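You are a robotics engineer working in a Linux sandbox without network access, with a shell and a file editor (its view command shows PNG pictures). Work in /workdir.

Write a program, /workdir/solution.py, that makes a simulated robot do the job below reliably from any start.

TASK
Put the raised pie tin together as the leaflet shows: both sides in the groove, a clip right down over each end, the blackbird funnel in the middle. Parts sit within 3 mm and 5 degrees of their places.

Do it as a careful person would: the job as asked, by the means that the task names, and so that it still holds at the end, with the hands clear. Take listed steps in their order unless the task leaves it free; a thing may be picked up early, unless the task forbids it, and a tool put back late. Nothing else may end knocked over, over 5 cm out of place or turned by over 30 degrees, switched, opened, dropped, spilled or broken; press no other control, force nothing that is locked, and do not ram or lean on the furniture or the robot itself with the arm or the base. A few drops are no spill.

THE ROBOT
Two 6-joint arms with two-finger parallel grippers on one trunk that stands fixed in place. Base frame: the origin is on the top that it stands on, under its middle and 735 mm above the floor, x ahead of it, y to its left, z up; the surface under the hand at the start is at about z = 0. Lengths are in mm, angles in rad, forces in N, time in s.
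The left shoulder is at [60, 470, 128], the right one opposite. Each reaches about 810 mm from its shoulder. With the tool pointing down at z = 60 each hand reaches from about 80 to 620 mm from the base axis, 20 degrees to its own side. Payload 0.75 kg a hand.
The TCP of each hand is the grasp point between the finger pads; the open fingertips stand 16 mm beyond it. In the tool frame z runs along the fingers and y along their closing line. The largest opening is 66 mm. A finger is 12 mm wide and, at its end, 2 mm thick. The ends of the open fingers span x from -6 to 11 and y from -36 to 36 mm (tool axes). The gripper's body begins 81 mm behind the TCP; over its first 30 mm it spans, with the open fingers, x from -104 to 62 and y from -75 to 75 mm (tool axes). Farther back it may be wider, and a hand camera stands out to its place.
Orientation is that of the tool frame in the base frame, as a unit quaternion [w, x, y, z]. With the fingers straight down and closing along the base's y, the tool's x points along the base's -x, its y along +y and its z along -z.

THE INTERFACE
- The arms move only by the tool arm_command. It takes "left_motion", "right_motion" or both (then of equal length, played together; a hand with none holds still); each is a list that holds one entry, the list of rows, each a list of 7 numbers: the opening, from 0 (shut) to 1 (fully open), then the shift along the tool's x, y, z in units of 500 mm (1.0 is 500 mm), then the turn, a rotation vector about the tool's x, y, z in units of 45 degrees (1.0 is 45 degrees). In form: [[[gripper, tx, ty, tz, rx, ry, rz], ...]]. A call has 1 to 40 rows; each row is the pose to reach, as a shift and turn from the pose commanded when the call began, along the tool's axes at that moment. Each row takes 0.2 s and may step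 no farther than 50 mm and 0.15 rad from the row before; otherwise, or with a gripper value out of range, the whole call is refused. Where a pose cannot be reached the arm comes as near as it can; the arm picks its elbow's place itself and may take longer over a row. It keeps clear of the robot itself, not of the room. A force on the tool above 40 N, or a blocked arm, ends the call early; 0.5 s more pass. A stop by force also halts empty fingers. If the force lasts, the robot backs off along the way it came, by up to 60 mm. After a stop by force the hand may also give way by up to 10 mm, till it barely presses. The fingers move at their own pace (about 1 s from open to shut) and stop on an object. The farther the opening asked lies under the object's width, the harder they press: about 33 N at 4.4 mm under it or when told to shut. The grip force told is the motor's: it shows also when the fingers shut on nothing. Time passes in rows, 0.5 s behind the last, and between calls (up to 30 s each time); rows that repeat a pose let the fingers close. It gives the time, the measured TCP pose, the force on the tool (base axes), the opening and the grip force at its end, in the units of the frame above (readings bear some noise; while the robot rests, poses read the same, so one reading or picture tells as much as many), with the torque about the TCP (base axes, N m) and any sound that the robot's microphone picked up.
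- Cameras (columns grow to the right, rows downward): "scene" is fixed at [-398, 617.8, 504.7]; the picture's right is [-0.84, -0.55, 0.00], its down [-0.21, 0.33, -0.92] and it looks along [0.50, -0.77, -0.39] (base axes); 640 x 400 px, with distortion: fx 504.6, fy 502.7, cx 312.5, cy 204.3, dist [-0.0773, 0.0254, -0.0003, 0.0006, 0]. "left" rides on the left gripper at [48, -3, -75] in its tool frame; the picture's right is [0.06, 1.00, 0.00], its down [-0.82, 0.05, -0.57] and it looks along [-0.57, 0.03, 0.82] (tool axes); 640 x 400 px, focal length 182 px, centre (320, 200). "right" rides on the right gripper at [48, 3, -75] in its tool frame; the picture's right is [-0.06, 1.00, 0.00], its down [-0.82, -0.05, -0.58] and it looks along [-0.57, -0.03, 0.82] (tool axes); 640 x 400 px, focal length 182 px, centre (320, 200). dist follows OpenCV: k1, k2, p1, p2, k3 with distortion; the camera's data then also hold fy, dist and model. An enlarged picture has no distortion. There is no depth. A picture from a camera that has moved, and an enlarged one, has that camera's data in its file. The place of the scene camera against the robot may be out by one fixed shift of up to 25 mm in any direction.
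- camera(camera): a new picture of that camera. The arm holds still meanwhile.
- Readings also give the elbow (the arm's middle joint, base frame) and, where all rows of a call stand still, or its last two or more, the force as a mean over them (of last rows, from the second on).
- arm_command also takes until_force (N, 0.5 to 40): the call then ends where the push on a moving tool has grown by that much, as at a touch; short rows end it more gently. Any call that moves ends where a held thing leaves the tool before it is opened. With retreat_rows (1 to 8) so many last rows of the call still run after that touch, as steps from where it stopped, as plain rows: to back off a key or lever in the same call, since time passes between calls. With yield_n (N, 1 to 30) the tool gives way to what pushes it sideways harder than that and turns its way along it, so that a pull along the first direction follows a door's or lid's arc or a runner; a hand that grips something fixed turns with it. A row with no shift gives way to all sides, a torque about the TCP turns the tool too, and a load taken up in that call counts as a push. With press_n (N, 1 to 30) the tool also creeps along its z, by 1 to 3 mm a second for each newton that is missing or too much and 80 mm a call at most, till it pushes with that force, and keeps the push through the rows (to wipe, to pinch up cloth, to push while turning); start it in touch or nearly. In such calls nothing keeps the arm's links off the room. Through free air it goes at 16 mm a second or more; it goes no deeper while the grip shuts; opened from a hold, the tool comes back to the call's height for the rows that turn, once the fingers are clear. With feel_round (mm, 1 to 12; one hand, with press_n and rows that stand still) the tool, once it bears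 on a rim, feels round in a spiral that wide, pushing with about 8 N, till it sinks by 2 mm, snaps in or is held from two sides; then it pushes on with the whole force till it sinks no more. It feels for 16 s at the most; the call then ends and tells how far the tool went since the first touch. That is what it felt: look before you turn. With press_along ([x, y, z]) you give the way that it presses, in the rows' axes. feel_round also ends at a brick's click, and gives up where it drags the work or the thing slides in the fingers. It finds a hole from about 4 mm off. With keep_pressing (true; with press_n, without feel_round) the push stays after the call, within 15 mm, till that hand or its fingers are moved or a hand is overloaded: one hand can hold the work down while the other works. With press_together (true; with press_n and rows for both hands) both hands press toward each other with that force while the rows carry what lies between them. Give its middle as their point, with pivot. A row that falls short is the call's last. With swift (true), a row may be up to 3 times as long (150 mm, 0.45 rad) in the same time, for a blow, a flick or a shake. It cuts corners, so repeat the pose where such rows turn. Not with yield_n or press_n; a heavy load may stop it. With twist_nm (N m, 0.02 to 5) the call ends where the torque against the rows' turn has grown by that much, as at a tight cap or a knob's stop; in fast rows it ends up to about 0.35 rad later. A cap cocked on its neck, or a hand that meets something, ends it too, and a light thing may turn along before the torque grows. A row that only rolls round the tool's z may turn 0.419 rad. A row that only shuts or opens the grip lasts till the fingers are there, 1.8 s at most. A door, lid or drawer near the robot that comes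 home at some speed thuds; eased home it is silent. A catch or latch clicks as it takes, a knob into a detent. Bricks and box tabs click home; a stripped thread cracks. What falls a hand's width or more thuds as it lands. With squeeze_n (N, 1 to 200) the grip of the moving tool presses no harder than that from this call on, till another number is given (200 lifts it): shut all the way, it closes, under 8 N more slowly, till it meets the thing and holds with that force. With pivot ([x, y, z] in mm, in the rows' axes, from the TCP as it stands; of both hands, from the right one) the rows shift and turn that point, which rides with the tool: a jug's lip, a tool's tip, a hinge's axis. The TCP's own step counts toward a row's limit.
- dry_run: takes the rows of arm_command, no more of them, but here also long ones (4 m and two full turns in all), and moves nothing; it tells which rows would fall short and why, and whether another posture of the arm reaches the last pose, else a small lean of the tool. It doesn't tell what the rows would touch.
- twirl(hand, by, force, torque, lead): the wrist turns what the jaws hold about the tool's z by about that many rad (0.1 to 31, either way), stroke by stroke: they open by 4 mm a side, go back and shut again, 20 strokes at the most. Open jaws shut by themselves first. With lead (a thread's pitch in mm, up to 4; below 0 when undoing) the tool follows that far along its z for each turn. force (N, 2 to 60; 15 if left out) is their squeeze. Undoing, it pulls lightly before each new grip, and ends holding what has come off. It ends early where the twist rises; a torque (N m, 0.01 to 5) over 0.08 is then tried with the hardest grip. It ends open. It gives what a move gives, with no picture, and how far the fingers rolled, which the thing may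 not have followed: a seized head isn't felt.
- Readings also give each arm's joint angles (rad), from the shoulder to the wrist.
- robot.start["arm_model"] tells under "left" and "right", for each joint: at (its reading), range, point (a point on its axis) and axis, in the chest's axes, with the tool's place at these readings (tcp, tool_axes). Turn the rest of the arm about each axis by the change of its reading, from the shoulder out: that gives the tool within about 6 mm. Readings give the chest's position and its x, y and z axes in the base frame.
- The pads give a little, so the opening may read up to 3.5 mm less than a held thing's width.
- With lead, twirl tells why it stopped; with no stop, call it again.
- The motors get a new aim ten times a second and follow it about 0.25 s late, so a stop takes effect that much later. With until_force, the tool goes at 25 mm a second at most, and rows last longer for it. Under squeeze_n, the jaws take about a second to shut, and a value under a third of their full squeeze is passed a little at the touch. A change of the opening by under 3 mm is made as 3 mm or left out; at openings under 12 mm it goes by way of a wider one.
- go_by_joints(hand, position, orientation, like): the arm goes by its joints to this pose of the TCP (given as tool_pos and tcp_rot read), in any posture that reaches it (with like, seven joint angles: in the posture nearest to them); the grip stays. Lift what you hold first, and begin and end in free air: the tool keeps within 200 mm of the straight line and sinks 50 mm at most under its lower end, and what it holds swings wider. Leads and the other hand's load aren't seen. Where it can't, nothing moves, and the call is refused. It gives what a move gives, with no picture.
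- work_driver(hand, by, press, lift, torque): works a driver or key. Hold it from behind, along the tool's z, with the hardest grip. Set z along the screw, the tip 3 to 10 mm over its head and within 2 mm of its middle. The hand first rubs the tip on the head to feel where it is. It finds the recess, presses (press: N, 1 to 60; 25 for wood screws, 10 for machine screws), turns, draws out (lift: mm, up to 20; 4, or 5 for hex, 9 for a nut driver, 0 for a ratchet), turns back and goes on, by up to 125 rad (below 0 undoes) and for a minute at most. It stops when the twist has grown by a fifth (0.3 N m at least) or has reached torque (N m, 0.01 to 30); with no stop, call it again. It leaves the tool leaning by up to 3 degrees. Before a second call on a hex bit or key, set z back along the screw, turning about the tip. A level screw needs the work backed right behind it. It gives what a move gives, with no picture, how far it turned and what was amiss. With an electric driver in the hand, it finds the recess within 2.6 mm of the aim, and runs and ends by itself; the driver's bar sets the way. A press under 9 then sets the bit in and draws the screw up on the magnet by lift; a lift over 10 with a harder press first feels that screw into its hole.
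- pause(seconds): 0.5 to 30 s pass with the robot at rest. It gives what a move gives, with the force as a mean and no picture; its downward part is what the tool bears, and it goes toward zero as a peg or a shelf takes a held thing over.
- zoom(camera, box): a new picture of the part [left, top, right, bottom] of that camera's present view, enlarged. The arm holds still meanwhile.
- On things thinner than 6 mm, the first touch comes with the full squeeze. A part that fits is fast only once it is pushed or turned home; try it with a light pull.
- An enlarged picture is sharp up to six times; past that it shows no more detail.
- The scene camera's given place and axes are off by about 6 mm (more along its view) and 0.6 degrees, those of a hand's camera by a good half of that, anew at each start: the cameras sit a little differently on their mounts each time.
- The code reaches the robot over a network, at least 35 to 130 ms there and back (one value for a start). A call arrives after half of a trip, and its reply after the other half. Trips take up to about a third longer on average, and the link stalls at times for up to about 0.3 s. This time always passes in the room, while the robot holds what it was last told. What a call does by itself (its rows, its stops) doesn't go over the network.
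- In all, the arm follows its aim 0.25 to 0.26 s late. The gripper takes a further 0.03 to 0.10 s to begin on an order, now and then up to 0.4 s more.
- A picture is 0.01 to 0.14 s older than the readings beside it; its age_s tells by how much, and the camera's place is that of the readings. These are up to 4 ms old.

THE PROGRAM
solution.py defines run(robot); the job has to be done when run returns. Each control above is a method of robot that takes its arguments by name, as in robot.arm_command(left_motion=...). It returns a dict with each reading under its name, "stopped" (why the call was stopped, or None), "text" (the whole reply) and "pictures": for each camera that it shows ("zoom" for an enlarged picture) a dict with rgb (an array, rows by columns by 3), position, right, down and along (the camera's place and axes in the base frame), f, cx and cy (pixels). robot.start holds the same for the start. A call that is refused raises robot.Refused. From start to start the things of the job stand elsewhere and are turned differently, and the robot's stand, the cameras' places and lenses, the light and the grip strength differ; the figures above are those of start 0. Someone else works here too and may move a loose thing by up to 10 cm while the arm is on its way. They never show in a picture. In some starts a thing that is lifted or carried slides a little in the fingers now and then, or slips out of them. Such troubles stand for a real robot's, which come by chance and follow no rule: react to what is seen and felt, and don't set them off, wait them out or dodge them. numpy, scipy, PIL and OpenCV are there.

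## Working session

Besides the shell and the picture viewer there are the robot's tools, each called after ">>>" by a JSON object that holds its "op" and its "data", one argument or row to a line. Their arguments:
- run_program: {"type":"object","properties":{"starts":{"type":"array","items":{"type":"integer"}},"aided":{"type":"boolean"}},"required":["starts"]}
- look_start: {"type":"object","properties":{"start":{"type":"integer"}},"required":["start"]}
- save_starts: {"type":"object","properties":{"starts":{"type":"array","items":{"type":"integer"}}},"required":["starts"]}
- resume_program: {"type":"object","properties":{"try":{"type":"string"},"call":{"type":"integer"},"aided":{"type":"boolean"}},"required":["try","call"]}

Start 0 reads:
time_s: 0.0
left_tool_pos: [287.4, -4.3, 206.2]
left_tcp_rot: [-0.005, 0.004, 1.0, 0.01]
left_contact_force: [0.3, -0.2, 0.2]
left_moment: [0.02, 0.03, 0.0]
left_grip_width: 65.9
left_finger_force: 0.0
left_joint angles: [1.124, 0.745, 0.0, 0.494, 0.002, 1.927, 1.115]
left_elbow: [167.0, 247.0, 308.1]
right_tool_pos: [282.4, -374.2, 239.0]
right_tcp_rot: [-0.008, -0.002, 1.0, -0.004]
right_contact_force: [-0.7, 0.3, 0.2]
right_moment: [0.01, 0.02, -0.01]
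right_grip_width: 65.9
right_finger_force: 0.0
right_joint angles: [0.407, -0.375, 0.0, 1.913, 0.0, 1.621, 0.403]
right_elbow: [9.9, -492.1, 429.0]
chest position: [-0.1, -0.0, 128.0]
chest axes: [[1.0, 0.0004, 0.0], [-0.0004, 1.0, 0.0], [0.0, 0.0, 1.0]]
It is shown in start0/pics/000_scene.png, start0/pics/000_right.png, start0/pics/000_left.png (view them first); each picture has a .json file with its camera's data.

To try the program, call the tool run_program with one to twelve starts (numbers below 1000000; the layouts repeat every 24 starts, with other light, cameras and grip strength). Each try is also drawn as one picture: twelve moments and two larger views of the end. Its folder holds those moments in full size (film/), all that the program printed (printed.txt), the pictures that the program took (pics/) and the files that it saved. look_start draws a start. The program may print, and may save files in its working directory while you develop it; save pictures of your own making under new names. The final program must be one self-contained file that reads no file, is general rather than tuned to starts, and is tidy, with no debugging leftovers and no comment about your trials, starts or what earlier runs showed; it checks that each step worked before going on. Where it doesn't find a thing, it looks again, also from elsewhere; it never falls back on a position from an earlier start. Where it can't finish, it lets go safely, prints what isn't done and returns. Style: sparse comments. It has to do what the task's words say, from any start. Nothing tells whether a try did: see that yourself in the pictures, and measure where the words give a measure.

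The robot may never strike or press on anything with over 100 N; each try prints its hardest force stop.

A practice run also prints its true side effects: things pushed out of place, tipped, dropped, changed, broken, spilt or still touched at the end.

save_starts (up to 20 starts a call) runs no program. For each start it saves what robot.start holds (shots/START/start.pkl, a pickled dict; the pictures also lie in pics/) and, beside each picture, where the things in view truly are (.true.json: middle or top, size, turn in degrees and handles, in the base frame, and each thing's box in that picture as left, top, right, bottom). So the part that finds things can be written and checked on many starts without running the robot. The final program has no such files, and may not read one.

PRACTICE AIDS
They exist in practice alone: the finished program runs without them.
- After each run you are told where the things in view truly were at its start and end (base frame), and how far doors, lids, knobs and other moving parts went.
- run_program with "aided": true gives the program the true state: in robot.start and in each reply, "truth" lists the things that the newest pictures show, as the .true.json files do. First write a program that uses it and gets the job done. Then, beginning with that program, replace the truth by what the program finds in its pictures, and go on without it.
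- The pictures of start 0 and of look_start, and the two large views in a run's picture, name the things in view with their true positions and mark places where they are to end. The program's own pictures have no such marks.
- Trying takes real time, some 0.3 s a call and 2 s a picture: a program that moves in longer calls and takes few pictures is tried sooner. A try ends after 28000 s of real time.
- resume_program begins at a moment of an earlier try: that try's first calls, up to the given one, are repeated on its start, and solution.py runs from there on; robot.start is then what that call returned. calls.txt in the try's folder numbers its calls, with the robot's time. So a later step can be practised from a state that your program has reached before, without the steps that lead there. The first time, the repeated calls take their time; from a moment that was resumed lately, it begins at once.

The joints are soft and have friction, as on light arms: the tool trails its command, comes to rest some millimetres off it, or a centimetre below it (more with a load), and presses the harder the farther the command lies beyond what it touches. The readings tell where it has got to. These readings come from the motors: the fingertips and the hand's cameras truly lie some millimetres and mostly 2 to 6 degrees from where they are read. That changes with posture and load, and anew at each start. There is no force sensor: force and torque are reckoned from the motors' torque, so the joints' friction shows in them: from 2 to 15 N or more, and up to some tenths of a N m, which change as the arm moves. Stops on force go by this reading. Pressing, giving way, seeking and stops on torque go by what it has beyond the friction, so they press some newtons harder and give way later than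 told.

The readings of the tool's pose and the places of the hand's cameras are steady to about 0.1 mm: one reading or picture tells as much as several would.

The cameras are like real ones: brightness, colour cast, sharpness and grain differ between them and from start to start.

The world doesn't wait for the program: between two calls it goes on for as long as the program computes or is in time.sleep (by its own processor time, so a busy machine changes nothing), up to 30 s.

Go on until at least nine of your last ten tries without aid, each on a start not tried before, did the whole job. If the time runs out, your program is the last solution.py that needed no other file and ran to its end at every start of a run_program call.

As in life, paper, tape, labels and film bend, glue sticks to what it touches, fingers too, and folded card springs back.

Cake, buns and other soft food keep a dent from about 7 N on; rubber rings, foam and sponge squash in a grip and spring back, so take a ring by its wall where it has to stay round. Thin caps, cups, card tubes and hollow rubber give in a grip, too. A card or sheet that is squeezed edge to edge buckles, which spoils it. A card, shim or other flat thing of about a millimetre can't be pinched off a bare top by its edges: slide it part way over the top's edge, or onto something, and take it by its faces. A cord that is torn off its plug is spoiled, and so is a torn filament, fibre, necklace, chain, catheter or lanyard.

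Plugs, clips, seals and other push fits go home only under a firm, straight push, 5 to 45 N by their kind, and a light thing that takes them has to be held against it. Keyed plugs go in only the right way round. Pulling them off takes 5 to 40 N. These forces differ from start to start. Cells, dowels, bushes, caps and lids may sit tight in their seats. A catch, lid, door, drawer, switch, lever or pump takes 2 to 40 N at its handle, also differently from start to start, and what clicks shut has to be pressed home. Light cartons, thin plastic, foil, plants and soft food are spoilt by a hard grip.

```bash
cd /workdir; ls -laR . | head -50; for f in start0/pics/*.json; do echo $f; cat $f; echo; done; nproc; free -g; python3 -V
```

```text
.:
total 16
drwxr-xr-x  4 agent agent 4096 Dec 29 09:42 .
drwxr-xr-x 22 root  root  4096 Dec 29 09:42 ..
drwxr-xr-x  2 agent agent 4096 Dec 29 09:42 pics
drwxr-xr-x  3 agent agent 4096 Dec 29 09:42 start0

./pics:
total 8
drwxr-xr-x 2 agent agent 4096 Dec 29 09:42 .
drwxr-xr-x 4 agent agent 4096 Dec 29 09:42 ..

./start0:
total 12
drwxr-xr-x 3 agent agent 4096 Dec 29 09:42 .
drwxr-xr-x 4 agent agent 4096 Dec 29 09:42 ..
drwxr-xr-x 2 agent agent 4096 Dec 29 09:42 pics

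./start0/pics:
total 920
drwxr-xr-x 2 agent agent   4096 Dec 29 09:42 .
drwxr-xr-x 3 agent agent   4096 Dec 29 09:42 ..
-rw-r--r-- 1 agent agent    193 Jan  1  1970 000_left.json
-rw-r--r-- 1 agent agent 286837 Jan  1  1970 000_left.png
-rw-r--r-- 1 agent agent    197 Jan  1  1970 000_right.json
-rw-r--r-- 1 agent agent 275568 Jan  1  1970 000_right.png
-rw-r--r-- 1 agent agent    274 Jan  1  1970 000_scene.json
-rw-r--r-- 1 agent agent 349058 Jan  1  1970 000_scene.png
start0/pics/000_left.json
{"position": [240.0, -7.9, 280.8], "right": [-0.0517, 0.9984, 0.0223], "down": [0.8228, 0.0299, 0.5676], "along": [0.566, 0.0476, -0.8231], "f": 181.5, "cx": 320.0, "cy": 200.0, "age_s": 0.045}
start0/pics/000_right.json
{"position": [235.5, -370.9, 314.9], "right": [0.0565, 0.9984, -0.007], "down": [0.8253, -0.0427, 0.5631], "along": [0.5619, -0.0376, -0.8264], "f": 181.5, "cx": 320.0, "cy": 200.0, "age_s": 0.019}
start0/pics/000_scene.json
{"position": [-398.0, 617.8, 504.7], "right": [-0.8381, -0.5455, 0.0], "down": [-0.2137, 0.3284, -0.92], "along": [0.5019, -0.7711, -0.3918], "f": 504.6, "cx": 312.5, "cy": 204.3, "fy": 502.7, "dist": [-0.0773, 0.0254, -0.0003, 0.0006, 0], "model": "radial", "age_s": 0.109}
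2
               total        used        free      shared  buff/cache   available
Mem:               3           0           3           0           0           3
Swap:              0           0           0
Python 3.13.15
```

View /workdir/start0/pics/000_scene.png

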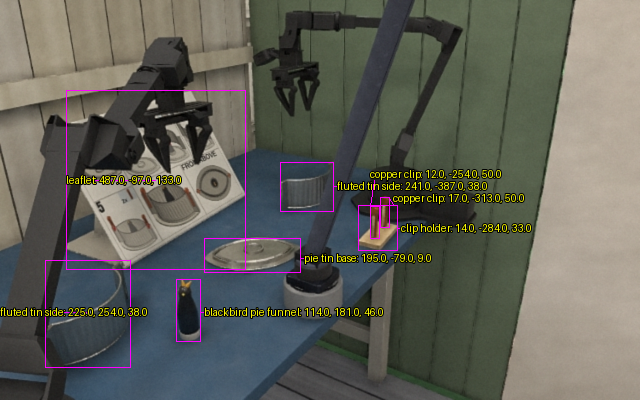

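View /workdir/start0/pics/000_left.png

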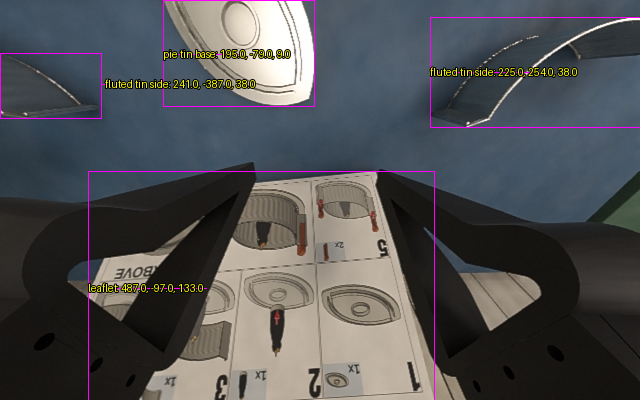

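View /workdir/start0/pics/000_right.png

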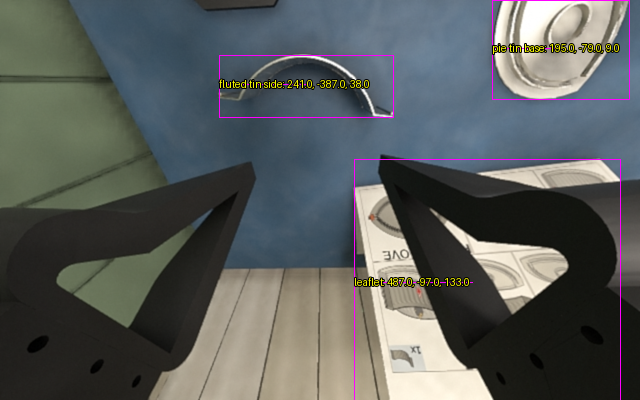

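>>> {"op": "save_starts", "data": {
  "starts": [0,1,2,3,4,5,6,7,8,9,10,11]
}}

```text
shots/0: start.pkl, pics/000_scene.true.json, pics/000_right.true.json, pics/000_left.true.json
shots/1: start.pkl, pics/000_scene.true.json, pics/000_right.true.json, pics/000_left.true.json
shots/2: start.pkl, pics/000_scene.true.json, pics/000_right.true.json, pics/000_left.true.json
shots/3: start.pkl, pics/000_scene.true.json, pics/000_right.true.json, pics/000_left.true.json
shots/4: start.pkl, pics/000_scene.true.json, pics/000_right.true.json, pics/000_left.true.json
shots/5: start.pkl, pics/000_scene.true.json, pics/000_right.true.json, pics/000_left.true.json
shots/6: start.pkl, pics/000_scene.true.json, pics/000_right.true.json, pics/000_left.true.json
shots/7: start.pkl, pics/000_scene.true.json, pics/000_right.true.json, pics/000_left.true.json
shots/8: start.pkl, pics/000_scene.true.json, pics/000_right.true.json, pics/000_left.true.json
shots/9: start.pkl, pics/000_scene.true.json, pics/000_right.true.json, pics/000_left.true.json
shots/10: start.pkl, pics/000_scene.true.json, pics/000_right.true.json, pics/000_left.true.json
shots/11: start.pkl, pics/000_scene.true.json, pics/000_right.true.json, pics/000_left.true.json
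```

>>> {"op": "look_start", "data": {
  "start": 1
}}

```text
time_s: 0.0
left_tool_pos: [396.0, 469.1, 261.7]
left_tcp_rot: [-0.01, 0.002, 1.0, 0.001]
left_contact_force: [-0.2, -0.3, 0.6]
left_moment: [0.01, 0.02, 0.0]
left_grip_width: 65.9
left_finger_force: 0.0
left_joint angles: [0.003, -0.059, 0.0, 1.529, -0.002, 1.693, 0.0]
left_elbow: [101.0, 469.9, 431.1]
right_tool_pos: [338.1, -447.2, 268.6]
right_tcp_rot: [-0.008, 0.0, 1.0, -0.002]
right_contact_force: [0.8, 0.6, 0.8]
right_moment: [-0.01, 0.03, -0.03]
right_grip_width: 65.9
right_finger_force: 0.0
right_joint angles: [0.084, -0.248, 0.0, 1.702, -0.002, 1.703, 0.082]
right_elbow: [43.9, -471.0, 433.1]
chest position: [0.1, 0.0, 127.9]
chest axes: [[1.0, 0.0, 0.0], [0.0, 1.0, 0.0], [0.0, 0.0, 1.0]]
pictures: runs/002_start1/pics/000_scene.png, runs/002_start1/pics/000_right.png, runs/002_start1/pics/000_left.png
```

```bash
cd /workdir; for f in shots/0/pics/*.true.json; do echo $f; cat $f; echo; done; ls shots/0/pics; python3 -c "
import pickle
d=pickle.load(open('shots/0/start.pkl','rb'))
for k,v in d.items():
    if k=='pictures':
        for c,p in v.items(): print(c,{a:(b if a!='rgb' else b.shape) for a,b in p.items()})
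    else: print(k,repr(v))
"
```

```text
shots/0/pics/000_left.true.json
{"time_s": 0.0, "things": [{"name": "pie tin base", "centre": [195.0, -79.0, 9.0], "size": [201.0, 133.0, 17.0], "yaw": 46.0, "tilt": 0, "foot_top_z": [0.0, 17.0], "box": [163, 0, 314, 106]}, {"name": "fluted tin side", "centre": [225.0, 254.0, 38.0], "size": [204.0, 49.0, 75.0], "yaw": 112.0, "tilt": 0, "foot_top_z": [0.0, 75.0], "box": [430, 17, 640, 127]}, {"name": "fluted tin side", "centre": [241.0, -387.0, 38.0], "size": [204.0, 49.0, 75.0], "yaw": 82.0, "tilt": 0, "foot_top_z": [0.0, 75.0], "box": [0, 53, 101, 118]}, {"name": "copper clip", "centre": [12.0, -254.0, 50.0], "size": [9.0, 16.0, 68.0], "yaw": -85.0, "tilt": 0, "foot_top_z": [16.0, 84.0]}, {"name": "copper clip", "centre": [17.0, -313.0, 50.0], "size": [9.0, 16.0, 68.0], "yaw": -85.0, "tilt": 0, "foot_top_z": [16.0, 84.0]}, {"name": "blackbird pie funnel", "centre": [114.0, 181.0, 46.0], "size": [33.0, 33.0, 92.0], "yaw": -60.0, "tilt": 0, "foot_top_z": [0.0, 92.0]}, {"name": "leaflet", "centre": [487.0, -97.0, 133.0], "size": [420.0, 193.0, 265.0], "yaw": -84.0, "tilt": 0, "foot_top_z": [0.0, 265.0], "box": [88, 171, 434, 400]}, {"name": "clip holder", "centre": [14.0, -284.0, 33.0], "size": [110.0, 50.0, 66.0], "yaw": -85.0, "tilt": 0, "foot_top_z": [0.0, 66.0]}]}
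shots/0/pics/000_right.true.json
{"time_s": 0.0, "things": [{"name": "pie tin base", "centre": [195.0, -79.0, 9.0], "size": [201.0, 133.0, 17.0], "yaw": 46.0, "tilt": 0, "foot_top_z": [0.0, 17.0], "box": [492, 0, 629, 99]}, {"name": "fluted tin side", "centre": [225.0, 254.0, 38.0], "size": [204.0, 49.0, 75.0], "yaw": 112.0, "tilt": 0, "foot_top_z": [0.0, 75.0]}, {"name": "fluted tin side", "centre": [241.0, -387.0, 38.0], "size": [204.0, 49.0, 75.0], "yaw": 82.0, "tilt": 0, "foot_top_z": [0.0, 75.0], "box": [219, 55, 393, 117]}, {"name": "copper clip", "centre": [12.0, -254.0, 50.0], "size": [9.0, 16.0, 68.0], "yaw": -85.0, "tilt": 0, "foot_top_z": [16.0, 84.0]}, {"name": "copper clip", "centre": [17.0, -313.0, 50.0], "size": [9.0, 16.0, 68.0], "yaw": -85.0, "tilt": 0, "foot_top_z": [16.0, 84.0]}, {"name": "blackbird pie funnel", "centre": [114.0, 181.0, 46.0], "size": [33.0, 33.0, 92.0], "yaw": -60.0, "tilt": 0, "foot_top_z": [0.0, 92.0]}, {"name": "leaflet", "centre": [487.0, -97.0, 133.0], "size": [420.0, 193.0, 265.0], "yaw": -84.0, "tilt": 0, "foot_top_z": [0.0, 265.0], "box": [354, 159, 620, 400]}, {"name": "clip holder", "centre": [14.0, -284.0, 33.0], "size": [110.0, 50.0, 66.0], "yaw": -85.0, "tilt": 0, "foot_top_z": [0.0, 66.0]}]}
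shots/0/pics/000_scene.true.json
{"time_s": 0.0, "things": [{"name": "pie tin base", "centre": [195.0, -79.0, 9.0], "size": [201.0, 133.0, 17.0], "yaw": 46.0, "tilt": 0, "foot_top_z": [0.0, 17.0], "box": [204, 238, 300, 272]}, {"name": "fluted tin side", "centre": [225.0, 254.0, 38.0], "size": [204.0, 49.0, 75.0], "yaw": 112.0, "tilt": 0, "foot_top_z": [0.0, 75.0], "box": [45, 260, 130, 367]}, {"name": "fluted tin side", "centre": [241.0, -387.0, 38.0], "size": [204.0, 49.0, 75.0], "yaw": 82.0, "tilt": 0, "foot_top_z": [0.0, 75.0], "box": [280, 162, 333, 211]}, {"name": "copper clip", "centre": [12.0, -254.0, 50.0], "size": [9.0, 16.0, 68.0], "yaw": -85.0, "tilt": 0, "foot_top_z": [16.0, 84.0], "box": [370, 206, 379, 238]}, {"name": "copper clip", "centre": [17.0, -313.0, 50.0], "size": [9.0, 16.0, 68.0], "yaw": -85.0, "tilt": 0, "foot_top_z": [16.0, 84.0], "box": [380, 197, 389, 227]}, {"name": "blackbird pie funnel", "centre": [114.0, 181.0, 46.0], "size": [33.0, 33.0, 92.0], "yaw": -60.0, "tilt": 0, "foot_top_z": [0.0, 92.0], "box": [176, 279, 200, 341]}, {"name": "leaflet", "centre": [487.0, -97.0, 133.0], "size": [420.0, 193.0, 265.0], "yaw": -84.0, "tilt": 0, "foot_top_z": [0.0, 265.0], "box": [66, 90, 245, 269]}, {"name": "clip holder", "centre": [14.0, -284.0, 33.0], "size": [110.0, 50.0, 66.0], "yaw": -85.0, "tilt": 0, "foot_top_z": [0.0, 66.0], "box": [358, 205, 397, 250]}]}
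000_left.json
000_left.png
000_left.true.json
000_right.json
000_right.png
000_right.true.json
000_scene.json
000_scene.png
000_scene.true.json
stopped None
text 'time_s: 0.0\nleft_tool_pos: [287.4, -4.3, 206.2]\nleft_tcp_rot: [-0.005, 0.004, 1.0, 0.01]\nleft_contact_force: [0.3, -0.2, 0.2]\nleft_moment: [0.02, 0.03, 0.0]\nleft_grip_width: 65.9\nleft_finger_force: 0.0\nleft_joint angles: [1.124, 0.745, 0.0, 0.494, 0.002, 1.927, 1.115]\nleft_elbow: [167.0, 247.0, 308.1]\nright_tool_pos: [282.4, -374.2, 239.0]\nright_tcp_rot: [-0.008, -0.002, 1.0, -0.004]\nright_contact_force: [-0.7, 0.3, 0.2]\nright_moment: [0.01, 0.02, -0.01]\nright_grip_width: 65.9\nright_finger_force: 0.0\nright_joint angles: [0.407, -0.375, 0.0, 1.913, 0.0, 1.621, 0.403]\nright_elbow: [9.9, -492.1, 429.0]\nchest position: [-0.1, -0.0, 128.0]\nchest axes: [[1.0, 0.0004, 0.0], [-0.0004, 1.0, 0.0], [0.0, 0.0, 1.0]]'
time_s 0.0
left_tool_pos [287.4, -4.3, 206.2]
left_tcp_rot [-0.005, 0.004, 1.0, 0.01]
left_contact_force [0.3, -0.2, 0.2]
left_moment [0.02, 0.03, 0.0]
left_grip_width 65.9
left_finger_force 0.0
left_joint angles [1.124, 0.745, 0.0, 0.494, 0.002, 1.927, 1.115]
left_elbow [167.0, 247.0, 308.1]
right_tool_pos [282.4, -374.2, 239.0]
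right_tcp_rot [-0.008, -0.002, 1.0, -0.004]
right_contact_force [-0.7, 0.3, 0.2]
right_moment [0.01, 0.02, -0.01]
right_grip_width 65.9
right_finger_force 0.0
right_joint angles [0.407, -0.375, 0.0, 1.913, 0.0, 1.621, 0.403]
right_elbow [9.9, -492.1, 429.0]
chest position [-0.1, -0.0, 128.0]
chest axes [[1.0, 0.0004, 0.0], [-0.0004, 1.0, 0.0], [0.0, 0.0, 1.0]]
scene {'position': array([-398. ,  617.8,  504.7]), 'right': array([-0.8381, -0.5455,  0.    ]), 'down': array([-0.2137,  0.3284, -0.92  ]), 'along': array([ 0.5019, -0.7711, -0.3918]), 'f': 504.6, 'cx': 312.5, 'cy': 204.3, 'fy': 502.7, 'dist': array([-0.0773,  0.0254, -0.0003,  0.0006,  0.    ]), 'model': 'radial', 'age_s': 0.109, 'rgb': (400, 640, 3)}
right {'position': array([ 235.5, -370.9,  314.9]), 'right': array([ 0.0565,  0.9984, -0.007 ]), 'down': array([ 0.8253, -0.0427,  0.5631]), 'along': array([ 0.5619, -0.0376, -0.8264]), 'f': 181.5, 'cx': 320.0, 'cy': 200.0, 'age_s': 0.019, 'rgb': (400, 640, 3)}
left {'position': array([240. ,  -7.9, 280.8]), 'right': array([-0.0517,  0.9984,  0.0223]), 'down': array([0.8228, 0.0299, 0.5676]), 'along': array([ 0.566 ,  0.0476, -0.8231]), 'f': 181.5, 'cx': 320.0, 'cy': 200.0, 'age_s': 0.045, 'rgb': (400, 640, 3)}
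arm_model {'left': {'at': [1.12364, 0.74508, 0.0, 0.4934, 0.0014, 1.92719, 1.11492], 'range': [[-3.05433, 3.05433], [-1.81514, 1.22173], [0.0, 0.0], [0.03491, 3.10669], [-3.05433, 3.05433], [-1.8326, 2.19911], [-3.05433, 3.05433]], 'point': [[60.0, 470.0, -48.0], [60.0, 470.0, 0.0], [60.0, 470.0, 0.0], [166.9, 247.1, 180.2], [248.6, 76.6, 245.4], [289.5, -8.6, 278.0], [288.3, -6.4, 173.3]], 'axis': [[0.0, 0.0, -1.0], [0.9017, 0.4323, 0.0], [0.0, 0.0, 0.0], [0.9017, 0.4323, 0.0], [-0.4087, 0.8524, -0.3262], [0.9019, 0.432, -0.0013], [0.0115, -0.0211, 0.9997]], 'slides': [False, False, False, False, False, False, False], 'tcp': [287.3, -4.4, 78.3], 'tool_axes': [[-0.9999, 0.0083, 0.0109], [0.0085, 0.9997, 0.021], [-0.0107, 0.0211, -0.9997]]}, 'right': {'at': [0.40596, -0.37507, 0.0, 1.91358, 0.00035, 1.62071, 0.4023], 'range': [[-3.05433, 3.05433], [-1.81514, 1.22173], [0.0, 0.0], [0.03491, 3.10669], [-3.05433, 3.05433], [-1.8326, 2.19911], [-3.05433, 3.05433]], 'point': [[60.0, -470.0, -48.0], [60.0, -470.0, 0.0], [60.0, -470.0, 0.0], [9.9, -491.5, 301.0], [193.6, -412.6, 307.4], [285.4, -373.1, 310.7], [283.7, -373.8, 205.9]], 'axis': [[0.0, 0.0, 1.0], [-0.3949, 0.9187, 0.0], [0.0, 0.0, 0.0], [-0.3949, 0.9187, 0.0], [0.9183, 0.3947, 0.0322], [-0.3949, 0.9187, 0.0003], [-0.0164, -0.0067, -0.9998]], 'slides': [False, False, False, False, False, False, False], 'tcp': [282.2, -374.5, 111.0], 'tool_axes': [[-0.9999, -0.0027, 0.0156], [-0.0029, 1.0, -0.0066], [-0.0156, -0.0067, -0.9999]]}}
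```

View /workdir/runs/002_start1/pics/000_scene.png

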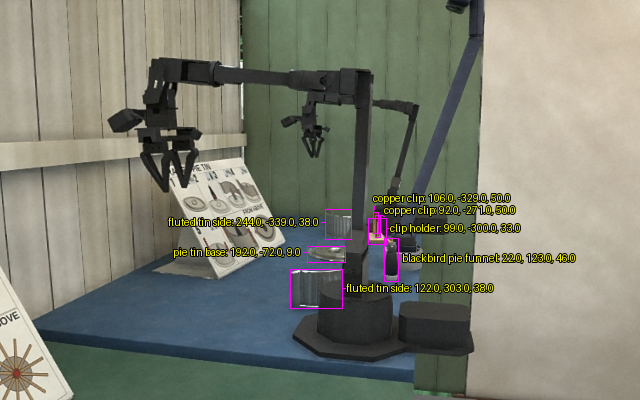

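>>> {"op": "save_starts", "data": {
  "starts": [12,13,14,15,16,17,18,19,20,21,22,23]
}}

```text
shots/12: start.pkl, pics/000_scene.true.json, pics/000_right.true.json, pics/000_left.true.json
shots/13: start.pkl, pics/000_scene.true.json, pics/000_right.true.json, pics/000_left.true.json
shots/14: start.pkl, pics/000_scene.true.json, pics/000_right.true.json, pics/000_left.true.json
shots/15: start.pkl, pics/000_scene.true.json, pics/000_right.true.json, pics/000_left.true.json
shots/16: start.pkl, pics/000_scene.true.json, pics/000_right.true.json, pics/000_left.true.json
shots/17: start.pkl, pics/000_scene.true.json, pics/000_right.true.json, pics/000_left.true.json
shots/18: start.pkl, pics/000_scene.true.json, pics/000_right.true.json, pics/000_left.true.json
shots/19: start.pkl, pics/000_scene.true.json, pics/000_right.true.json, pics/000_left.true.json
shots/20: start.pkl, pics/000_scene.true.json, pics/000_right.true.json, pics/000_left.true.json
shots/21: start.pkl, pics/000_scene.true.json, pics/000_right.true.json, pics/000_left.true.json
shots/22: start.pkl, pics/000_scene.true.json, pics/000_right.true.json, pics/000_left.true.json
shots/23: start.pkl, pics/000_scene.true.json, pics/000_right.true.json, pics/000_left.true.json
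```

```bash
cd /workdir; cat > lay.py <<'E'
import json,pickle,numpy as np
from PIL import Image
for s in range(24):
    d=pickle.load(open(f'shots/{s}/start.pkl','rb'))
    t=json.load(open(f'shots/{s}/pics/000_scene.true.json'))['things']
    print(s,'L',d['left_tool_pos'],'R',d['right_tool_pos'],'cam',d['pictures']['scene']['position'],d['pictures']['scene']['f'],d['pictures']['left']['f'],d['pictures']['right']['f'], d['arm_model']['left']['point'][1],d['arm_model']['right']['point'][1], d['chest position'])
    for x in t: print('    ',x['name'],x['centre'],x['size'],x['yaw'],x['tilt'],x['foot_top_z'], 'box' in x)
for cam in ['scene','left','right']:
  for k in range(2):
    im=Image.new('RGB',(640*3,400*4))
    for i in range(12):
        d=pickle.load(open(f'shots/{k*12+i}/start.pkl','rb'))
        im.paste(Image.fromarray(d['pictures'][cam]['rgb']),(640*(i%3),400*(i//3)))
    im.save(f'pics/m_{cam}{k}.png')
E
python3 lay.py
```

```text
0 L [287.4, -4.3, 206.2] R [282.4, -374.2, 239.0] cam [-398.   617.8  504.7] 504.6 181.5 181.5 [60.0, 470.0, 0.0] [60.0, -470.0, 0.0] [-0.1, -0.0, 128.0]
     pie tin base [195.0, -79.0, 9.0] [201.0, 133.0, 17.0] 46.0 0 [0.0, 17.0] True
     fluted tin side [225.0, 254.0, 38.0] [204.0, 49.0, 75.0] 112.0 0 [0.0, 75.0] True
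     fluted tin side [241.0, -387.0, 38.0] [204.0, 49.0, 75.0] 82.0 0 [0.0, 75.0] True
     copper clip [12.0, -254.0, 50.0] [9.0, 16.0, 68.0] -85.0 0 [16.0, 84.0] True
     copper clip [17.0, -313.0, 50.0] [9.0, 16.0, 68.0] -85.0 0 [16.0, 84.0] True
     blackbird pie funnel [114.0, 181.0, 46.0] [33.0, 33.0, 92.0] -60.0 0 [0.0, 92.0] True
     leaflet [487.0, -97.0, 133.0] [420.0, 193.0, 265.0] -84.0 0 [0.0, 265.0] True
     clip holder [14.0, -284.0, 33.0] [110.0, 50.0, 66.0] -85.0 0 [0.0, 66.0] True
1 L [396.0, 469.1, 261.7] R [338.1, -447.2, 268.6] cam [ -51.9 1287.1  371.3] 504.6 181.5 181.5 [60.0, 470.0, 0.0] [60.0, -470.0, 0.0] [0.1, 0.0, 127.9]
     pie tin base [192.0, -72.0, 9.0] [201.0, 133.0, 17.0] -31.0 0 [0.0, 17.0] True
     fluted tin side [122.0, 303.0, 38.0] [204.0, 49.0, 75.0] 51.0 0 [0.0, 75.0] True
     fluted tin side [244.0, -339.0, 38.0] [204.0, 49.0, 75.0] -55.0 0 [0.0, 75.0] True
     copper clip [92.0, -271.0, 50.0] [9.0, 16.0, 68.0] -77.0 0 [16.0, 84.0] True
     copper clip [106.0, -329.0, 50.0] [9.0, 16.0, 68.0] -77.0 0 [16.0, 84.0] True
     blackbird pie funnel [22.0, 123.0, 46.0] [33.0, 33.0, 92.0] 103.0 0 [0.0, 92.0] True
     clip holder [99.0, -300.0, 33.0] [110.0, 50.0, 66.0] -77.0 0 [0.0, 66.0] True
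2 L [394.7, 468.4, 225.8] R [303.1, -356.2, 232.5] cam [-1368.5  1489.3   863.7] 504.6 181.5 181.5 [60.0, 470.0, 0.0] [60.0, -470.0, 0.0] [0.1, 0.1, 128.0]
     pie tin base [252.0, -57.0, 9.0] [201.0, 133.0, 17.0] -27.0 0 [0.0, 17.0] True
     fluted tin side [182.0, 149.0, 38.0] [204.0, 49.0, 75.0] -6.0 0 [0.0, 75.0] True
     fluted tin side [255.0, -292.0, 38.0] [204.0, 49.0, 75.0] 35.0 0 [0.0, 75.0] True
     copper clip [46.0, -173.0, 50.0] [9.0, 16.0, 68.0] -119.0 0 [16.0, 84.0] True
     blackbird pie funnel [47.0, 225.0, 46.0] [33.0, 33.0, 92.0] 107.0 0 [0.0, 92.0] True
     clip holder [60.0, -147.0, 33.0] [110.0, 50.0, 66.0] -119.0 0 [0.0, 66.0] True
     leaflet [517.0, -13.0, 133.0] [420.0, 193.0, 265.0] -84.0 0 [0.0, 265.0] True
3 L [395.3, 468.4, 243.1] R [360.4, -402.9, 249.4] cam [141.7 950.  386.9] 504.6 181.5 181.5 [60.0, 470.0, 0.0] [60.0, -470.0, 0.0] [0.2, 0.0, 127.9]
     pie tin base [143.0, 24.0, 9.0] [201.0, 133.0, 17.0] -88.0 0 [0.0, 17.0] True
     fluted tin side [242.0, 297.0, 38.0] [204.0, 49.0, 75.0] -71.0 0 [0.0, 75.0] True
     fluted tin side [233.0, -200.0, 38.0] [204.0, 49.0, 75.0] -76.0 0 [0.0, 75.0] True
     copper clip [75.0, -181.0, 50.0] [9.0, 16.0, 68.0] -114.0 0 [16.0, 84.0] True
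     copper clip [51.0, -236.0, 50.0] [9.0, 16.0, 68.0] -114.0 0 [16.0, 84.0] True
     blackbird pie funnel [34.0, 84.0, 46.0] [33.0, 33.0, 92.0] -105.0 0 [0.0, 92.0] True
     clip holder [63.0, -209.0, 33.0] [110.0, 50.0, 66.0] -114.0 0 [0.0, 66.0] True
4 L [287.5, 8.6, 206.8] R [394.6, -470.7, 202.0] cam [-759.1  738.6  637.5] 504.6 181.5 181.5 [60.0, 470.0, 0.0] [60.0, -470.0, 0.0] [-0.0, -0.0, 128.0]
     pie tin base [201.0, 31.0, 9.0] [201.0, 133.0, 17.0] -145.0 0 [0.0, 17.0] True
     fluted tin side [85.0, 340.0, 38.0] [204.0, 49.0, 75.0] 7.0 0 [0.0, 75.0] True
     fluted tin side [310.0, -195.0, 38.0] [204.0, 49.0, 75.0] 32.0 0 [0.0, 75.0] True
     copper clip [88.0, -177.0, 50.0] [9.0, 16.0, 68.0] -94.0 0 [16.0, 84.0] True
     copper clip [83.0, -237.0, 50.0] [9.0, 16.0, 68.0] -94.0 0 [16.0, 84.0] True
     blackbird pie funnel [95.0, 200.0, 46.0] [33.0, 33.0, 92.0] -108.0 0 [0.0, 92.0] True
     leaflet [499.0, 123.0, 133.0] [420.0, 193.0, 265.0] -82.0 0 [0.0, 265.0] True
     clip holder [86.0, -207.0, 33.0] [110.0, 50.0, 66.0] -94.0 0 [0.0, 66.0] True
5 L [394.4, 471.4, 202.3] R [344.2, -444.5, 338.5] cam [-653.2 1951.6  906.2] 504.6 181.5 181.5 [60.0, 470.0, 0.0] [60.0, -470.0, 0.0] [0.2, -0.2, 127.9]
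     pie tin base [192.0, 84.0, 9.0] [201.0, 133.0, 17.0] -30.0 0 [0.0, 17.0] True
     fluted tin side [199.0, 319.0, 38.0] [204.0, 49.0, 75.0] 51.0 0 [0.0, 75.0] True
     fluted tin side [195.0, -313.0, 38.0] [204.0, 49.0, 75.0] -74.0 0 [0.0, 75.0] True
     blackbird pie funnel [13.0, 192.0, 46.0] [33.0, 33.0, 92.0] 51.0 0 [0.0, 92.0] True
     leaflet [506.0, 55.0, 133.0] [420.0, 193.0, 265.0] -93.0 0 [0.0, 265.0] True
6 L [394.5, 468.3, 201.9] R [312.1, -410.4, 332.0] cam [-725.2  938.7  514.3] 504.6 181.5 181.5 [60.0, 470.0, 0.0] [60.0, -470.0, 0.0] [0.0, -0.0, 128.0]
     pie tin base [172.0, -115.0, 9.0] [201.0, 133.0, 17.0] 10.0 0 [0.0, 17.0] True
     fluted tin side [233.0, 135.0, 38.0] [204.0, 49.0, 75.0] 36.0 0 [0.0, 75.0] True
     fluted tin side [296.0, -346.0, 38.0] [204.0, 49.0, 75.0] -90.0 0 [0.0, 75.0] True
     copper clip [72.0, -264.0, 50.0] [9.0, 16.0, 68.0] -63.0 0 [16.0, 84.0] True
     copper clip [99.0, -318.0, 50.0] [9.0, 16.0, 68.0] -63.0 0 [16.0, 84.0] True
     blackbird pie funnel [106.0, 7.0, 46.0] [33.0, 33.0, 92.0] -55.0 0 [0.0, 92.0] True
     clip holder [86.0, -291.0, 33.0] [110.0, 50.0, 66.0] -63.0 0 [0.0, 66.0] True
7 L [394.1, 469.0, 201.6] R [284.1, -443.3, 326.5] cam [-214.7  876.7  397.8] 497.2 181.5 181.5 [60.0, 470.0, 0.0] [60.0, -470.0, 0.0] [0.0, 0.1, 128.0]
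     pie tin base [156.0, 22.0, 9.0] [201.0, 133.0, 17.0] 77.0 0 [0.0, 17.0] True
     fluted tin side [301.0, 399.0, 38.0] [204.0, 49.0, 75.0] -146.0 0 [0.0, 75.0] True
     fluted tin side [242.0, -248.0, 38.0] [204.0, 49.0, 75.0] 112.0 0 [0.0, 75.0] True
     copper clip [89.0, -143.0, 50.0] [9.0, 16.0, 68.0] -89.0 0 [16.0, 84.0] True
     copper clip [90.0, -203.0, 50.0] [9.0, 16.0, 68.0] -89.0 0 [16.0, 84.0] True
     blackbird pie funnel [18.0, 110.0, 46.0] [33.0, 33.0, 92.0] 149.0 0 [0.0, 92.0] True
8 L [285.7, 359.4, 268.6] R [394.8, -469.9, 202.0] cam [ 640.3 -492.1  802.4] 481.0 181.5 181.5 [60.0, 470.0, 0.0] [60.0, -470.0, 0.0] [-0.1, -0.0, 127.8]
     pie tin base [174.0, -47.0, 9.0] [201.0, 133.0, 17.0] -174.0 0 [0.0, 17.0] True
     fluted tin side [178.0, -282.0, 38.0] [204.0, 49.0, 75.0] 88.0 0 [0.0, 75.0] True
     fluted tin side [105.0, 301.0, 38.0] [204.0, 49.0, 75.0] -165.0 0 [0.0, 75.0] True
     copper clip [228.0, 116.0, 50.0] [9.0, 16.0, 68.0] 102.0 0 [16.0, 84.0] True
     copper clip [216.0, 175.0, 50.0] [9.0, 16.0, 68.0] 102.0 0 [16.0, 84.0] True
     blackbird pie funnel [317.0, -231.0, 46.0] [33.0, 33.0, 92.0] -104.0 0 [0.0, 92.0] True
     clip holder [222.0, 146.0, 33.0] [110.0, 50.0, 66.0] 102.0 0 [0.0, 66.0] True
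9 L [394.3, 469.8, 201.8] R [331.9, -476.2, 319.6] cam [-560.  1138.9  408.9] 504.6 181.5 181.5 [60.0, 470.0, 0.0] [60.0, -470.0, 0.0] [-0.0, 0.0, 128.0]
     pie tin base [228.0, -79.0, 9.0] [201.0, 133.0, 17.0] 162.0 0 [0.0, 17.0] True
     fluted tin side [138.0, 211.0, 38.0] [204.0, 49.0, 75.0] -93.0 0 [0.0, 75.0] True
     fluted tin side [316.0, -317.0, 38.0] [204.0, 49.0, 75.0] 113.0 0 [0.0, 75.0] True
     copper clip [66.0, -236.0, 50.0] [9.0, 16.0, 68.0] -124.0 0 [16.0, 84.0] True
     copper clip [32.0, -286.0, 50.0] [9.0, 16.0, 68.0] -124.0 0 [16.0, 84.0] True
     blackbird pie funnel [90.0, 73.0, 46.0] [33.0, 33.0, 92.0] 0.0 0 [0.0, 92.0] True
10 L [395.5, 468.7, 236.1] R [304.6, -406.4, 243.0] cam [-855.2 1229.7  660.6] 504.6 181.5 181.5 [60.0, 470.0, 0.0] [60.0, -470.0, 0.0] [-0.0, -0.1, 128.0]
     pie tin base [219.0, 49.0, 9.0] [201.0, 133.0, 17.0] 73.0 0 [0.0, 17.0] True
     fluted tin side [354.0, 311.0, 38.0] [204.0, 49.0, 75.0] -13.0 0 [0.0, 75.0] True
     fluted tin side [288.0, -299.0, 38.0] [204.0, 49.0, 75.0] 74.0 0 [0.0, 75.0] True
     copper clip [154.0, -188.0, 50.0] [9.0, 16.0, 68.0] -83.0 0 [16.0, 84.0] True
     blackbird pie funnel [205.0, 233.0, 46.0] [33.0, 33.0, 92.0] 141.0 0 [0.0, 92.0] True
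     clip holder [157.0, -217.0, 33.0] [110.0, 50.0, 66.0] -83.0 0 [0.0, 66.0] True
11 L [287.7, -11.2, 206.2] R [349.4, -456.3, 275.9] cam [-305.5  605.3  426.7] 504.6 181.5 181.5 [60.0, 470.0, 0.0] [60.0, -470.0, 0.0] [0.0, 0.0, 128.0]
     pie tin base [209.0, -28.0, 9.0] [201.0, 133.0, 17.0] -56.0 0 [0.0, 17.0] True
     fluted tin side [179.0, 253.0, 38.0] [204.0, 49.0, 75.0] 175.0 0 [0.0, 75.0] True
     fluted tin side [290.0, -343.0, 38.0] [204.0, 49.0, 75.0] 3.0 0 [0.0, 75.0] True
     copper clip [109.0, -201.0, 50.0] [9.0, 16.0, 68.0] -66.0 0 [16.0, 84.0] True
     copper clip [134.0, -256.0, 50.0] [9.0, 16.0, 68.0] -66.0 0 [16.0, 84.0] True
     blackbird pie funnel [36.0, 151.0, 46.0] [33.0, 33.0, 92.0] -105.0 0 [0.0, 92.0] True
     leaflet [471.0, -62.0, 133.0] [420.0, 193.0, 265.0] -91.0 0 [0.0, 265.0] True
     clip holder [122.0, -228.0, 33.0] [110.0, 50.0, 66.0] -66.0 0 [0.0, 66.0] True
12 L [394.7, 468.6, 228.8] R [320.8, -467.7, 236.2] cam [ 15.  909.7 541. ] 504.6 181.5 181.5 [60.0, 470.0, 0.0] [60.0, -470.0, 0.0] [0.0, -0.0, 128.0]
     pie tin base [181.0, 20.0, 9.0] [201.0, 133.0, 17.0] -81.0 0 [0.0, 17.0] True
     fluted tin side [143.0, 311.0, 38.0] [204.0, 49.0, 75.0] 64.0 0 [0.0, 75.0] True
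     fluted tin side [270.0, -203.0, 38.0] [204.0, 49.0, 75.0] -175.0 0 [0.0, 75.0] True
     copper clip [31.0, -119.0, 50.0] [9.0, 16.0, 68.0] -90.0 0 [16.0, 84.0] True
     copper clip [31.0, -179.0, 50.0] [9.0, 16.0, 68.0] -90.0 0 [16.0, 84.0] True
     blackbird pie funnel [13.0, 228.0, 46.0] [33.0, 33.0, 92.0] 2.0 0 [0.0, 92.0] True
     leaflet [439.0, 144.0, 133.0] [420.0, 193.0, 265.0] -96.0 0 [0.0, 265.0] True
13 L [286.9, -12.3, 205.6] R [305.4, -392.8, 299.3] cam [-224.2 -458.2  841. ] 503.1 181.5 181.5 [60.0, 470.0, 0.0] [60.0, -470.0, 0.0] [-0.0, 0.1, 128.0]
     pie tin base [187.0, -70.0, 9.0] [201.0, 133.0, 17.0] -77.0 0 [0.0, 17.0] True
     fluted tin side [264.0, 299.0, 38.0] [204.0, 49.0, 75.0] 170.0 0 [0.0, 75.0] True
     fluted tin side [250.0, -319.0, 38.0] [204.0, 49.0, 75.0] -98.0 0 [0.0, 75.0] True
     copper clip [105.0, -253.0, 50.0] [9.0, 16.0, 68.0] -88.0 0 [16.0, 84.0] True
     copper clip [107.0, -312.0, 50.0] [9.0, 16.0, 68.0] -88.0 0 [16.0, 84.0] True
     blackbird pie funnel [57.0, 89.0, 46.0] [33.0, 33.0, 92.0] -71.0 0 [0.0, 92.0] True
     leaflet [472.0, -125.0, 133.0] [420.0, 193.0, 265.0] -93.0 0 [0.0, 265.0] True
     clip holder [106.0, -283.0, 33.0] [110.0, 50.0, 66.0] -88.0 0 [0.0, 66.0] True
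14 L [395.3, 468.8, 244.6] R [356.6, -379.8, 252.2] cam [-784.3 1996.9  785.5] 504.6 181.5 181.5 [60.0, 470.0, 0.0] [60.0, -470.0, 0.0] [-0.0, -0.1, 127.9]
     pie tin base [229.0, -86.0, 9.0] [201.0, 133.0, 17.0] -100.0 0 [0.0, 17.0] True
     fluted tin side [238.0, 274.0, 38.0] [204.0, 49.0, 75.0] -12.0 0 [0.0, 75.0] True
     fluted tin side [401.0, -360.0, 38.0] [204.0, 49.0, 75.0] -18.0 0 [0.0, 75.0] True
     copper clip [14.0, -243.0, 50.0] [9.0, 16.0, 68.0] -116.0 0 [16.0, 84.0] True
     leaflet [457.0, -48.0, 133.0] [420.0, 193.0, 265.0] -97.0 0 [0.0, 265.0] True
     clip holder [27.0, -216.0, 33.0] [110.0, 50.0, 66.0] -116.0 0 [0.0, 66.0] True
15 L [394.1, 470.7, 201.6] R [311.4, -392.1, 337.3] cam [-712.1  926.7  513.4] 504.6 181.5 181.5 [60.0, 470.0, 0.0] [60.0, -470.0, 0.0] [0.1, 0.0, 128.1]
     pie tin base [179.0, 4.0, 9.0] [201.0, 133.0, 17.0] 85.0 0 [0.0, 17.0] True
     fluted tin side [338.0, 322.0, 38.0] [204.0, 49.0, 75.0] -14.0 0 [0.0, 75.0] False
     fluted tin side [258.0, -249.0, 38.0] [204.0, 49.0, 75.0] -97.0 0 [0.0, 75.0] True
     copper clip [95.0, -202.0, 50.0] [9.0, 16.0, 68.0] -114.0 0 [16.0, 84.0] True
     copper clip [71.0, -257.0, 50.0] [9.0, 16.0, 68.0] -114.0 0 [16.0, 84.0] True
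     blackbird pie funnel [173.0, 187.0, 46.0] [33.0, 33.0, 92.0] 103.0 0 [0.0, 92.0] True
     leaflet [483.0, -93.0, 133.0] [420.0, 193.0, 265.0] -76.0 0 [0.0, 265.0] True
     clip holder [83.0, -229.0, 33.0] [110.0, 50.0, 66.0] -114.0 0 [0.0, 66.0] True
16 L [396.1, 468.8, 273.2] R [309.5, -426.4, 280.1] cam [-496.9  680.6  567.3] 445.1 181.5 181.5 [60.0, 470.0, 0.0] [60.0, -470.0, 0.0] [-0.1, 0.2, 128.2]
     pie tin base [191.0, -46.0, 9.0] [201.0, 133.0, 17.0] 100.0 0 [0.0, 17.0] True
     fluted tin side [234.0, 305.0, 38.0] [204.0, 49.0, 75.0] 101.0 0 [0.0, 75.0] True
     fluted tin side [235.0, -363.0, 38.0] [204.0, 49.0, 75.0] 163.0 0 [0.0, 75.0] True
     copper clip [30.0, -221.0, 50.0] [9.0, 16.0, 68.0] -79.0 0 [16.0, 84.0] True
     copper clip [41.0, -280.0, 50.0] [9.0, 16.0, 68.0] -79.0 0 [16.0, 84.0] True
     blackbird pie funnel [-20.0, 177.0, 46.0] [33.0, 33.0, 92.0] -146.0 0 [0.0, 92.0] True
     clip holder [36.0, -251.0, 33.0] [110.0, 50.0, 66.0] -79.0 0 [0.0, 66.0] True
17 L [350.6, 32.9, 206.5] R [334.4, -337.0, 232.4] cam [138.4 897.6 306. ] 504.6 181.5 181.5 [60.0, 470.0, 0.0] [60.0, -470.0, 0.0] [0.1, -0.1, 127.9]
     pie tin base [253.0, 63.0, 9.0] [201.0, 133.0, 17.0] 88.0 0 [0.0, 17.0] True
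     fluted tin side [333.0, 355.0, 38.0] [204.0, 49.0, 75.0] 47.0 0 [0.0, 75.0] True
     fluted tin side [283.0, -280.0, 38.0] [204.0, 49.0, 75.0] -100.0 0 [0.0, 75.0] True
     copper clip [124.0, -118.0, 50.0] [9.0, 16.0, 68.0] -64.0 0 [16.0, 84.0] True
     copper clip [150.0, -172.0, 50.0] [9.0, 16.0, 68.0] -64.0 0 [16.0, 84.0] True
     blackbird pie funnel [158.0, 238.0, 46.0] [33.0, 33.0, 92.0] 21.0 0 [0.0, 92.0] True
     leaflet [495.0, -67.0, 133.0] [420.0, 193.0, 265.0] -103.0 0 [0.0, 265.0] True
     clip holder [137.0, -145.0, 33.0] [110.0, 50.0, 66.0] -64.0 0 [0.0, 66.0] True
18 L [395.1, 468.9, 232.6] R [331.2, -371.3, 239.6] cam [174.5 921.9 465. ] 504.6 181.5 181.5 [60.0, 470.0, 0.0] [60.0, -470.0, 0.0] [0.0, -0.1, 128.0]
     pie tin base [189.0, -15.0, 9.0] [201.0, 133.0, 17.0] -102.0 0 [0.0, 17.0] True
     fluted tin side [275.0, 274.0, 38.0] [204.0, 49.0, 75.0] -106.0 0 [0.0, 75.0] True
     fluted tin side [260.0, -335.0, 38.0] [204.0, 49.0, 75.0] 110.0 0 [0.0, 75.0] True
     copper clip [43.0, -165.0, 50.0] [9.0, 16.0, 68.0] -77.0 0 [16.0, 84.0] True
     copper clip [57.0, -224.0, 50.0] [9.0, 16.0, 68.0] -77.0 0 [16.0, 84.0] True
     blackbird pie funnel [96.0, 243.0, 46.0] [33.0, 33.0, 92.0] -141.0 0 [0.0, 92.0] True
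     clip holder [50.0, -194.0, 33.0] [110.0, 50.0, 66.0] -77.0 0 [0.0, 66.0] True
     leaflet [500.0, 66.0, 133.0] [420.0, 193.0, 265.0] -102.0 0 [0.0, 265.0] True
19 L [395.0, 468.5, 234.6] R [311.0, -393.5, 241.9] cam [-6.0400e+01 -1.0000e-01  1.1043e+03] 391.0 181.5 181.5 [60.0, 470.0, 0.0] [60.0, -470.0, 0.0] [0.0, 0.1, 128.0]
     pie tin base [188.0, 49.0, 9.0] [201.0, 133.0, 17.0] 15.0 0 [0.0, 17.0] True
     fluted tin side [272.0, 196.0, 38.0] [204.0, 49.0, 75.0] 7.0 0 [0.0, 75.0] True
     fluted tin side [242.0, -255.0, 38.0] [204.0, 49.0, 75.0] 111.0 0 [0.0, 75.0] True
     copper clip [46.0, -132.0, 50.0] [9.0, 16.0, 68.0] -87.0 0 [16.0, 84.0] True
     copper clip [49.0, -192.0, 50.0] [9.0, 16.0, 68.0] -87.0 0 [16.0, 84.0] True
     blackbird pie funnel [50.0, 177.0, 46.0] [33.0, 33.0, 92.0] -157.0 0 [0.0, 92.0] True
     clip holder [47.0, -162.0, 33.0] [110.0, 50.0, 66.0] -87.0 0 [0.0, 66.0] True
20 L [394.9, 470.1, 230.1] R [312.1, -329.0, 235.5] cam [-582.2 1047.4  639.1] 504.6 181.5 181.5 [60.0, 470.0, 0.0] [60.0, -470.0, 0.0] [-0.1, -0.0, 128.0]
     pie tin base [186.0, -6.0, 9.0] [201.0, 133.0, 17.0] 49.0 0 [0.0, 17.0] True
     fluted tin side [106.0, 265.0, 38.0] [204.0, 49.0, 75.0] 146.0 0 [0.0, 75.0] True
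     fluted tin side [290.0, -352.0, 38.0] [204.0, 49.0, 75.0] 29.0 0 [0.0, 75.0] True
     copper clip [32.0, -272.0, 50.0] [9.0, 16.0, 68.0] -68.0 0 [16.0, 84.0] True
     copper clip [55.0, -328.0, 50.0] [9.0, 16.0, 68.0] -68.0 0 [16.0, 84.0] True
     blackbird pie funnel [-5.0, -127.0, 46.0] [33.0, 33.0, 92.0] -121.0 0 [0.0, 92.0] True
     clip holder [44.0, -300.0, 33.0] [110.0, 50.0, 66.0] -68.0 0 [0.0, 66.0] True
     leaflet [437.0, -24.0, 133.0] [420.0, 193.0, 265.0] -89.0 0 [0.0, 265.0] True
21 L [287.7, -11.7, 205.3] R [331.7, -366.2, 241.4] cam [-416.8  674.2  437.3] 504.6 181.5 181.5 [60.0, 470.0, 0.0] [60.0, -470.0, 0.0] [0.0, 0.0, 128.0]
     pie tin base [183.0, -56.0, 9.0] [201.0, 133.0, 17.0] -84.0 0 [0.0, 17.0] True
     fluted tin side [196.0, 315.0, 38.0] [204.0, 49.0, 75.0] 30.0 0 [0.0, 75.0] True
     fluted tin side [272.0, -340.0, 38.0] [204.0, 49.0, 75.0] 92.0 0 [0.0, 75.0] True
     copper clip [9.0, -188.0, 50.0] [9.0, 16.0, 68.0] -85.0 0 [16.0, 84.0] True
     copper clip [14.0, -248.0, 50.0] [9.0, 16.0, 68.0] -85.0 0 [16.0, 84.0] True
     blackbird pie funnel [120.0, 95.0, 46.0] [33.0, 33.0, 92.0] 93.0 0 [0.0, 92.0] True
     leaflet [486.0, 48.0, 133.0] [420.0, 193.0, 265.0] -96.0 0 [0.0, 265.0] True
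     clip holder [11.0, -218.0, 33.0] [110.0, 50.0, 66.0] -85.0 0 [0.0, 66.0] True
22 L [395.7, 470.0, 246.5] R [283.7, -353.0, 253.3] cam [-469.   806.8  348.7] 467.6 181.5 181.5 [60.0, 470.0, 0.0] [60.0, -470.0, 0.0] [-0.1, -0.0, 127.8]
     pie tin base [156.0, -37.0, 9.0] [201.0, 133.0, 17.0] -77.0 0 [0.0, 17.0] True
     fluted tin side [132.0, 197.0, 38.0] [204.0, 49.0, 75.0] -84.0 0 [0.0, 75.0] True
     fluted tin side [263.0, -287.0, 38.0] [204.0, 49.0, 75.0] -100.0 0 [0.0, 75.0] True
     copper clip [14.0, -102.0, 50.0] [9.0, 16.0, 68.0] -94.0 0 [16.0, 84.0] True
     copper clip [9.0, -162.0, 50.0] [9.0, 16.0, 68.0] -94.0 0 [16.0, 84.0] True
     blackbird pie funnel [-22.0, 130.0, 46.0] [33.0, 33.0, 92.0] 39.0 0 [0.0, 92.0] True
     clip holder [12.0, -132.0, 33.0] [110.0, 50.0, 66.0] -94.0 0 [0.0, 66.0] True
     leaflet [455.0, 61.0, 133.0] [420.0, 193.0, 265.0] -83.0 0 [0.0, 265.0] True
23 L [349.8, 38.8, 206.6] R [411.6, -406.3, 230.0] cam [-1012.   1101.8   799.7] 504.6 181.5 181.5 [60.0, 470.0, 0.0] [60.0, -470.0, 0.0] [0.2, 0.0, 128.0]
     pie tin base [203.0, 114.0, 9.0] [201.0, 133.0, 17.0] 69.0 0 [0.0, 17.0] True
     fluted tin side [300.0, 364.0, 38.0] [204.0, 49.0, 75.0] -155.0 0 [0.0, 75.0] True
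     fluted tin side [260.0, -233.0, 38.0] [204.0, 49.0, 75.0] 56.0 0 [0.0, 75.0] True
     copper clip [69.0, -156.0, 50.0] [9.0, 16.0, 68.0] -110.0 0 [16.0, 84.0] True
     copper clip [49.0, -212.0, 50.0] [9.0, 16.0, 68.0] -110.0 0 [16.0, 84.0] True
     blackbird pie funnel [34.0, 315.0, 46.0] [33.0, 33.0, 92.0] 6.0 0 [0.0, 92.0] True
     leaflet [501.0, -12.0, 133.0] [420.0, 193.0, 265.0] -80.0 0 [0.0, 265.0] True
     clip holder [59.0, -184.0, 33.0] [110.0, 50.0, 66.0] -110.0 0 [0.0, 66.0] True
```

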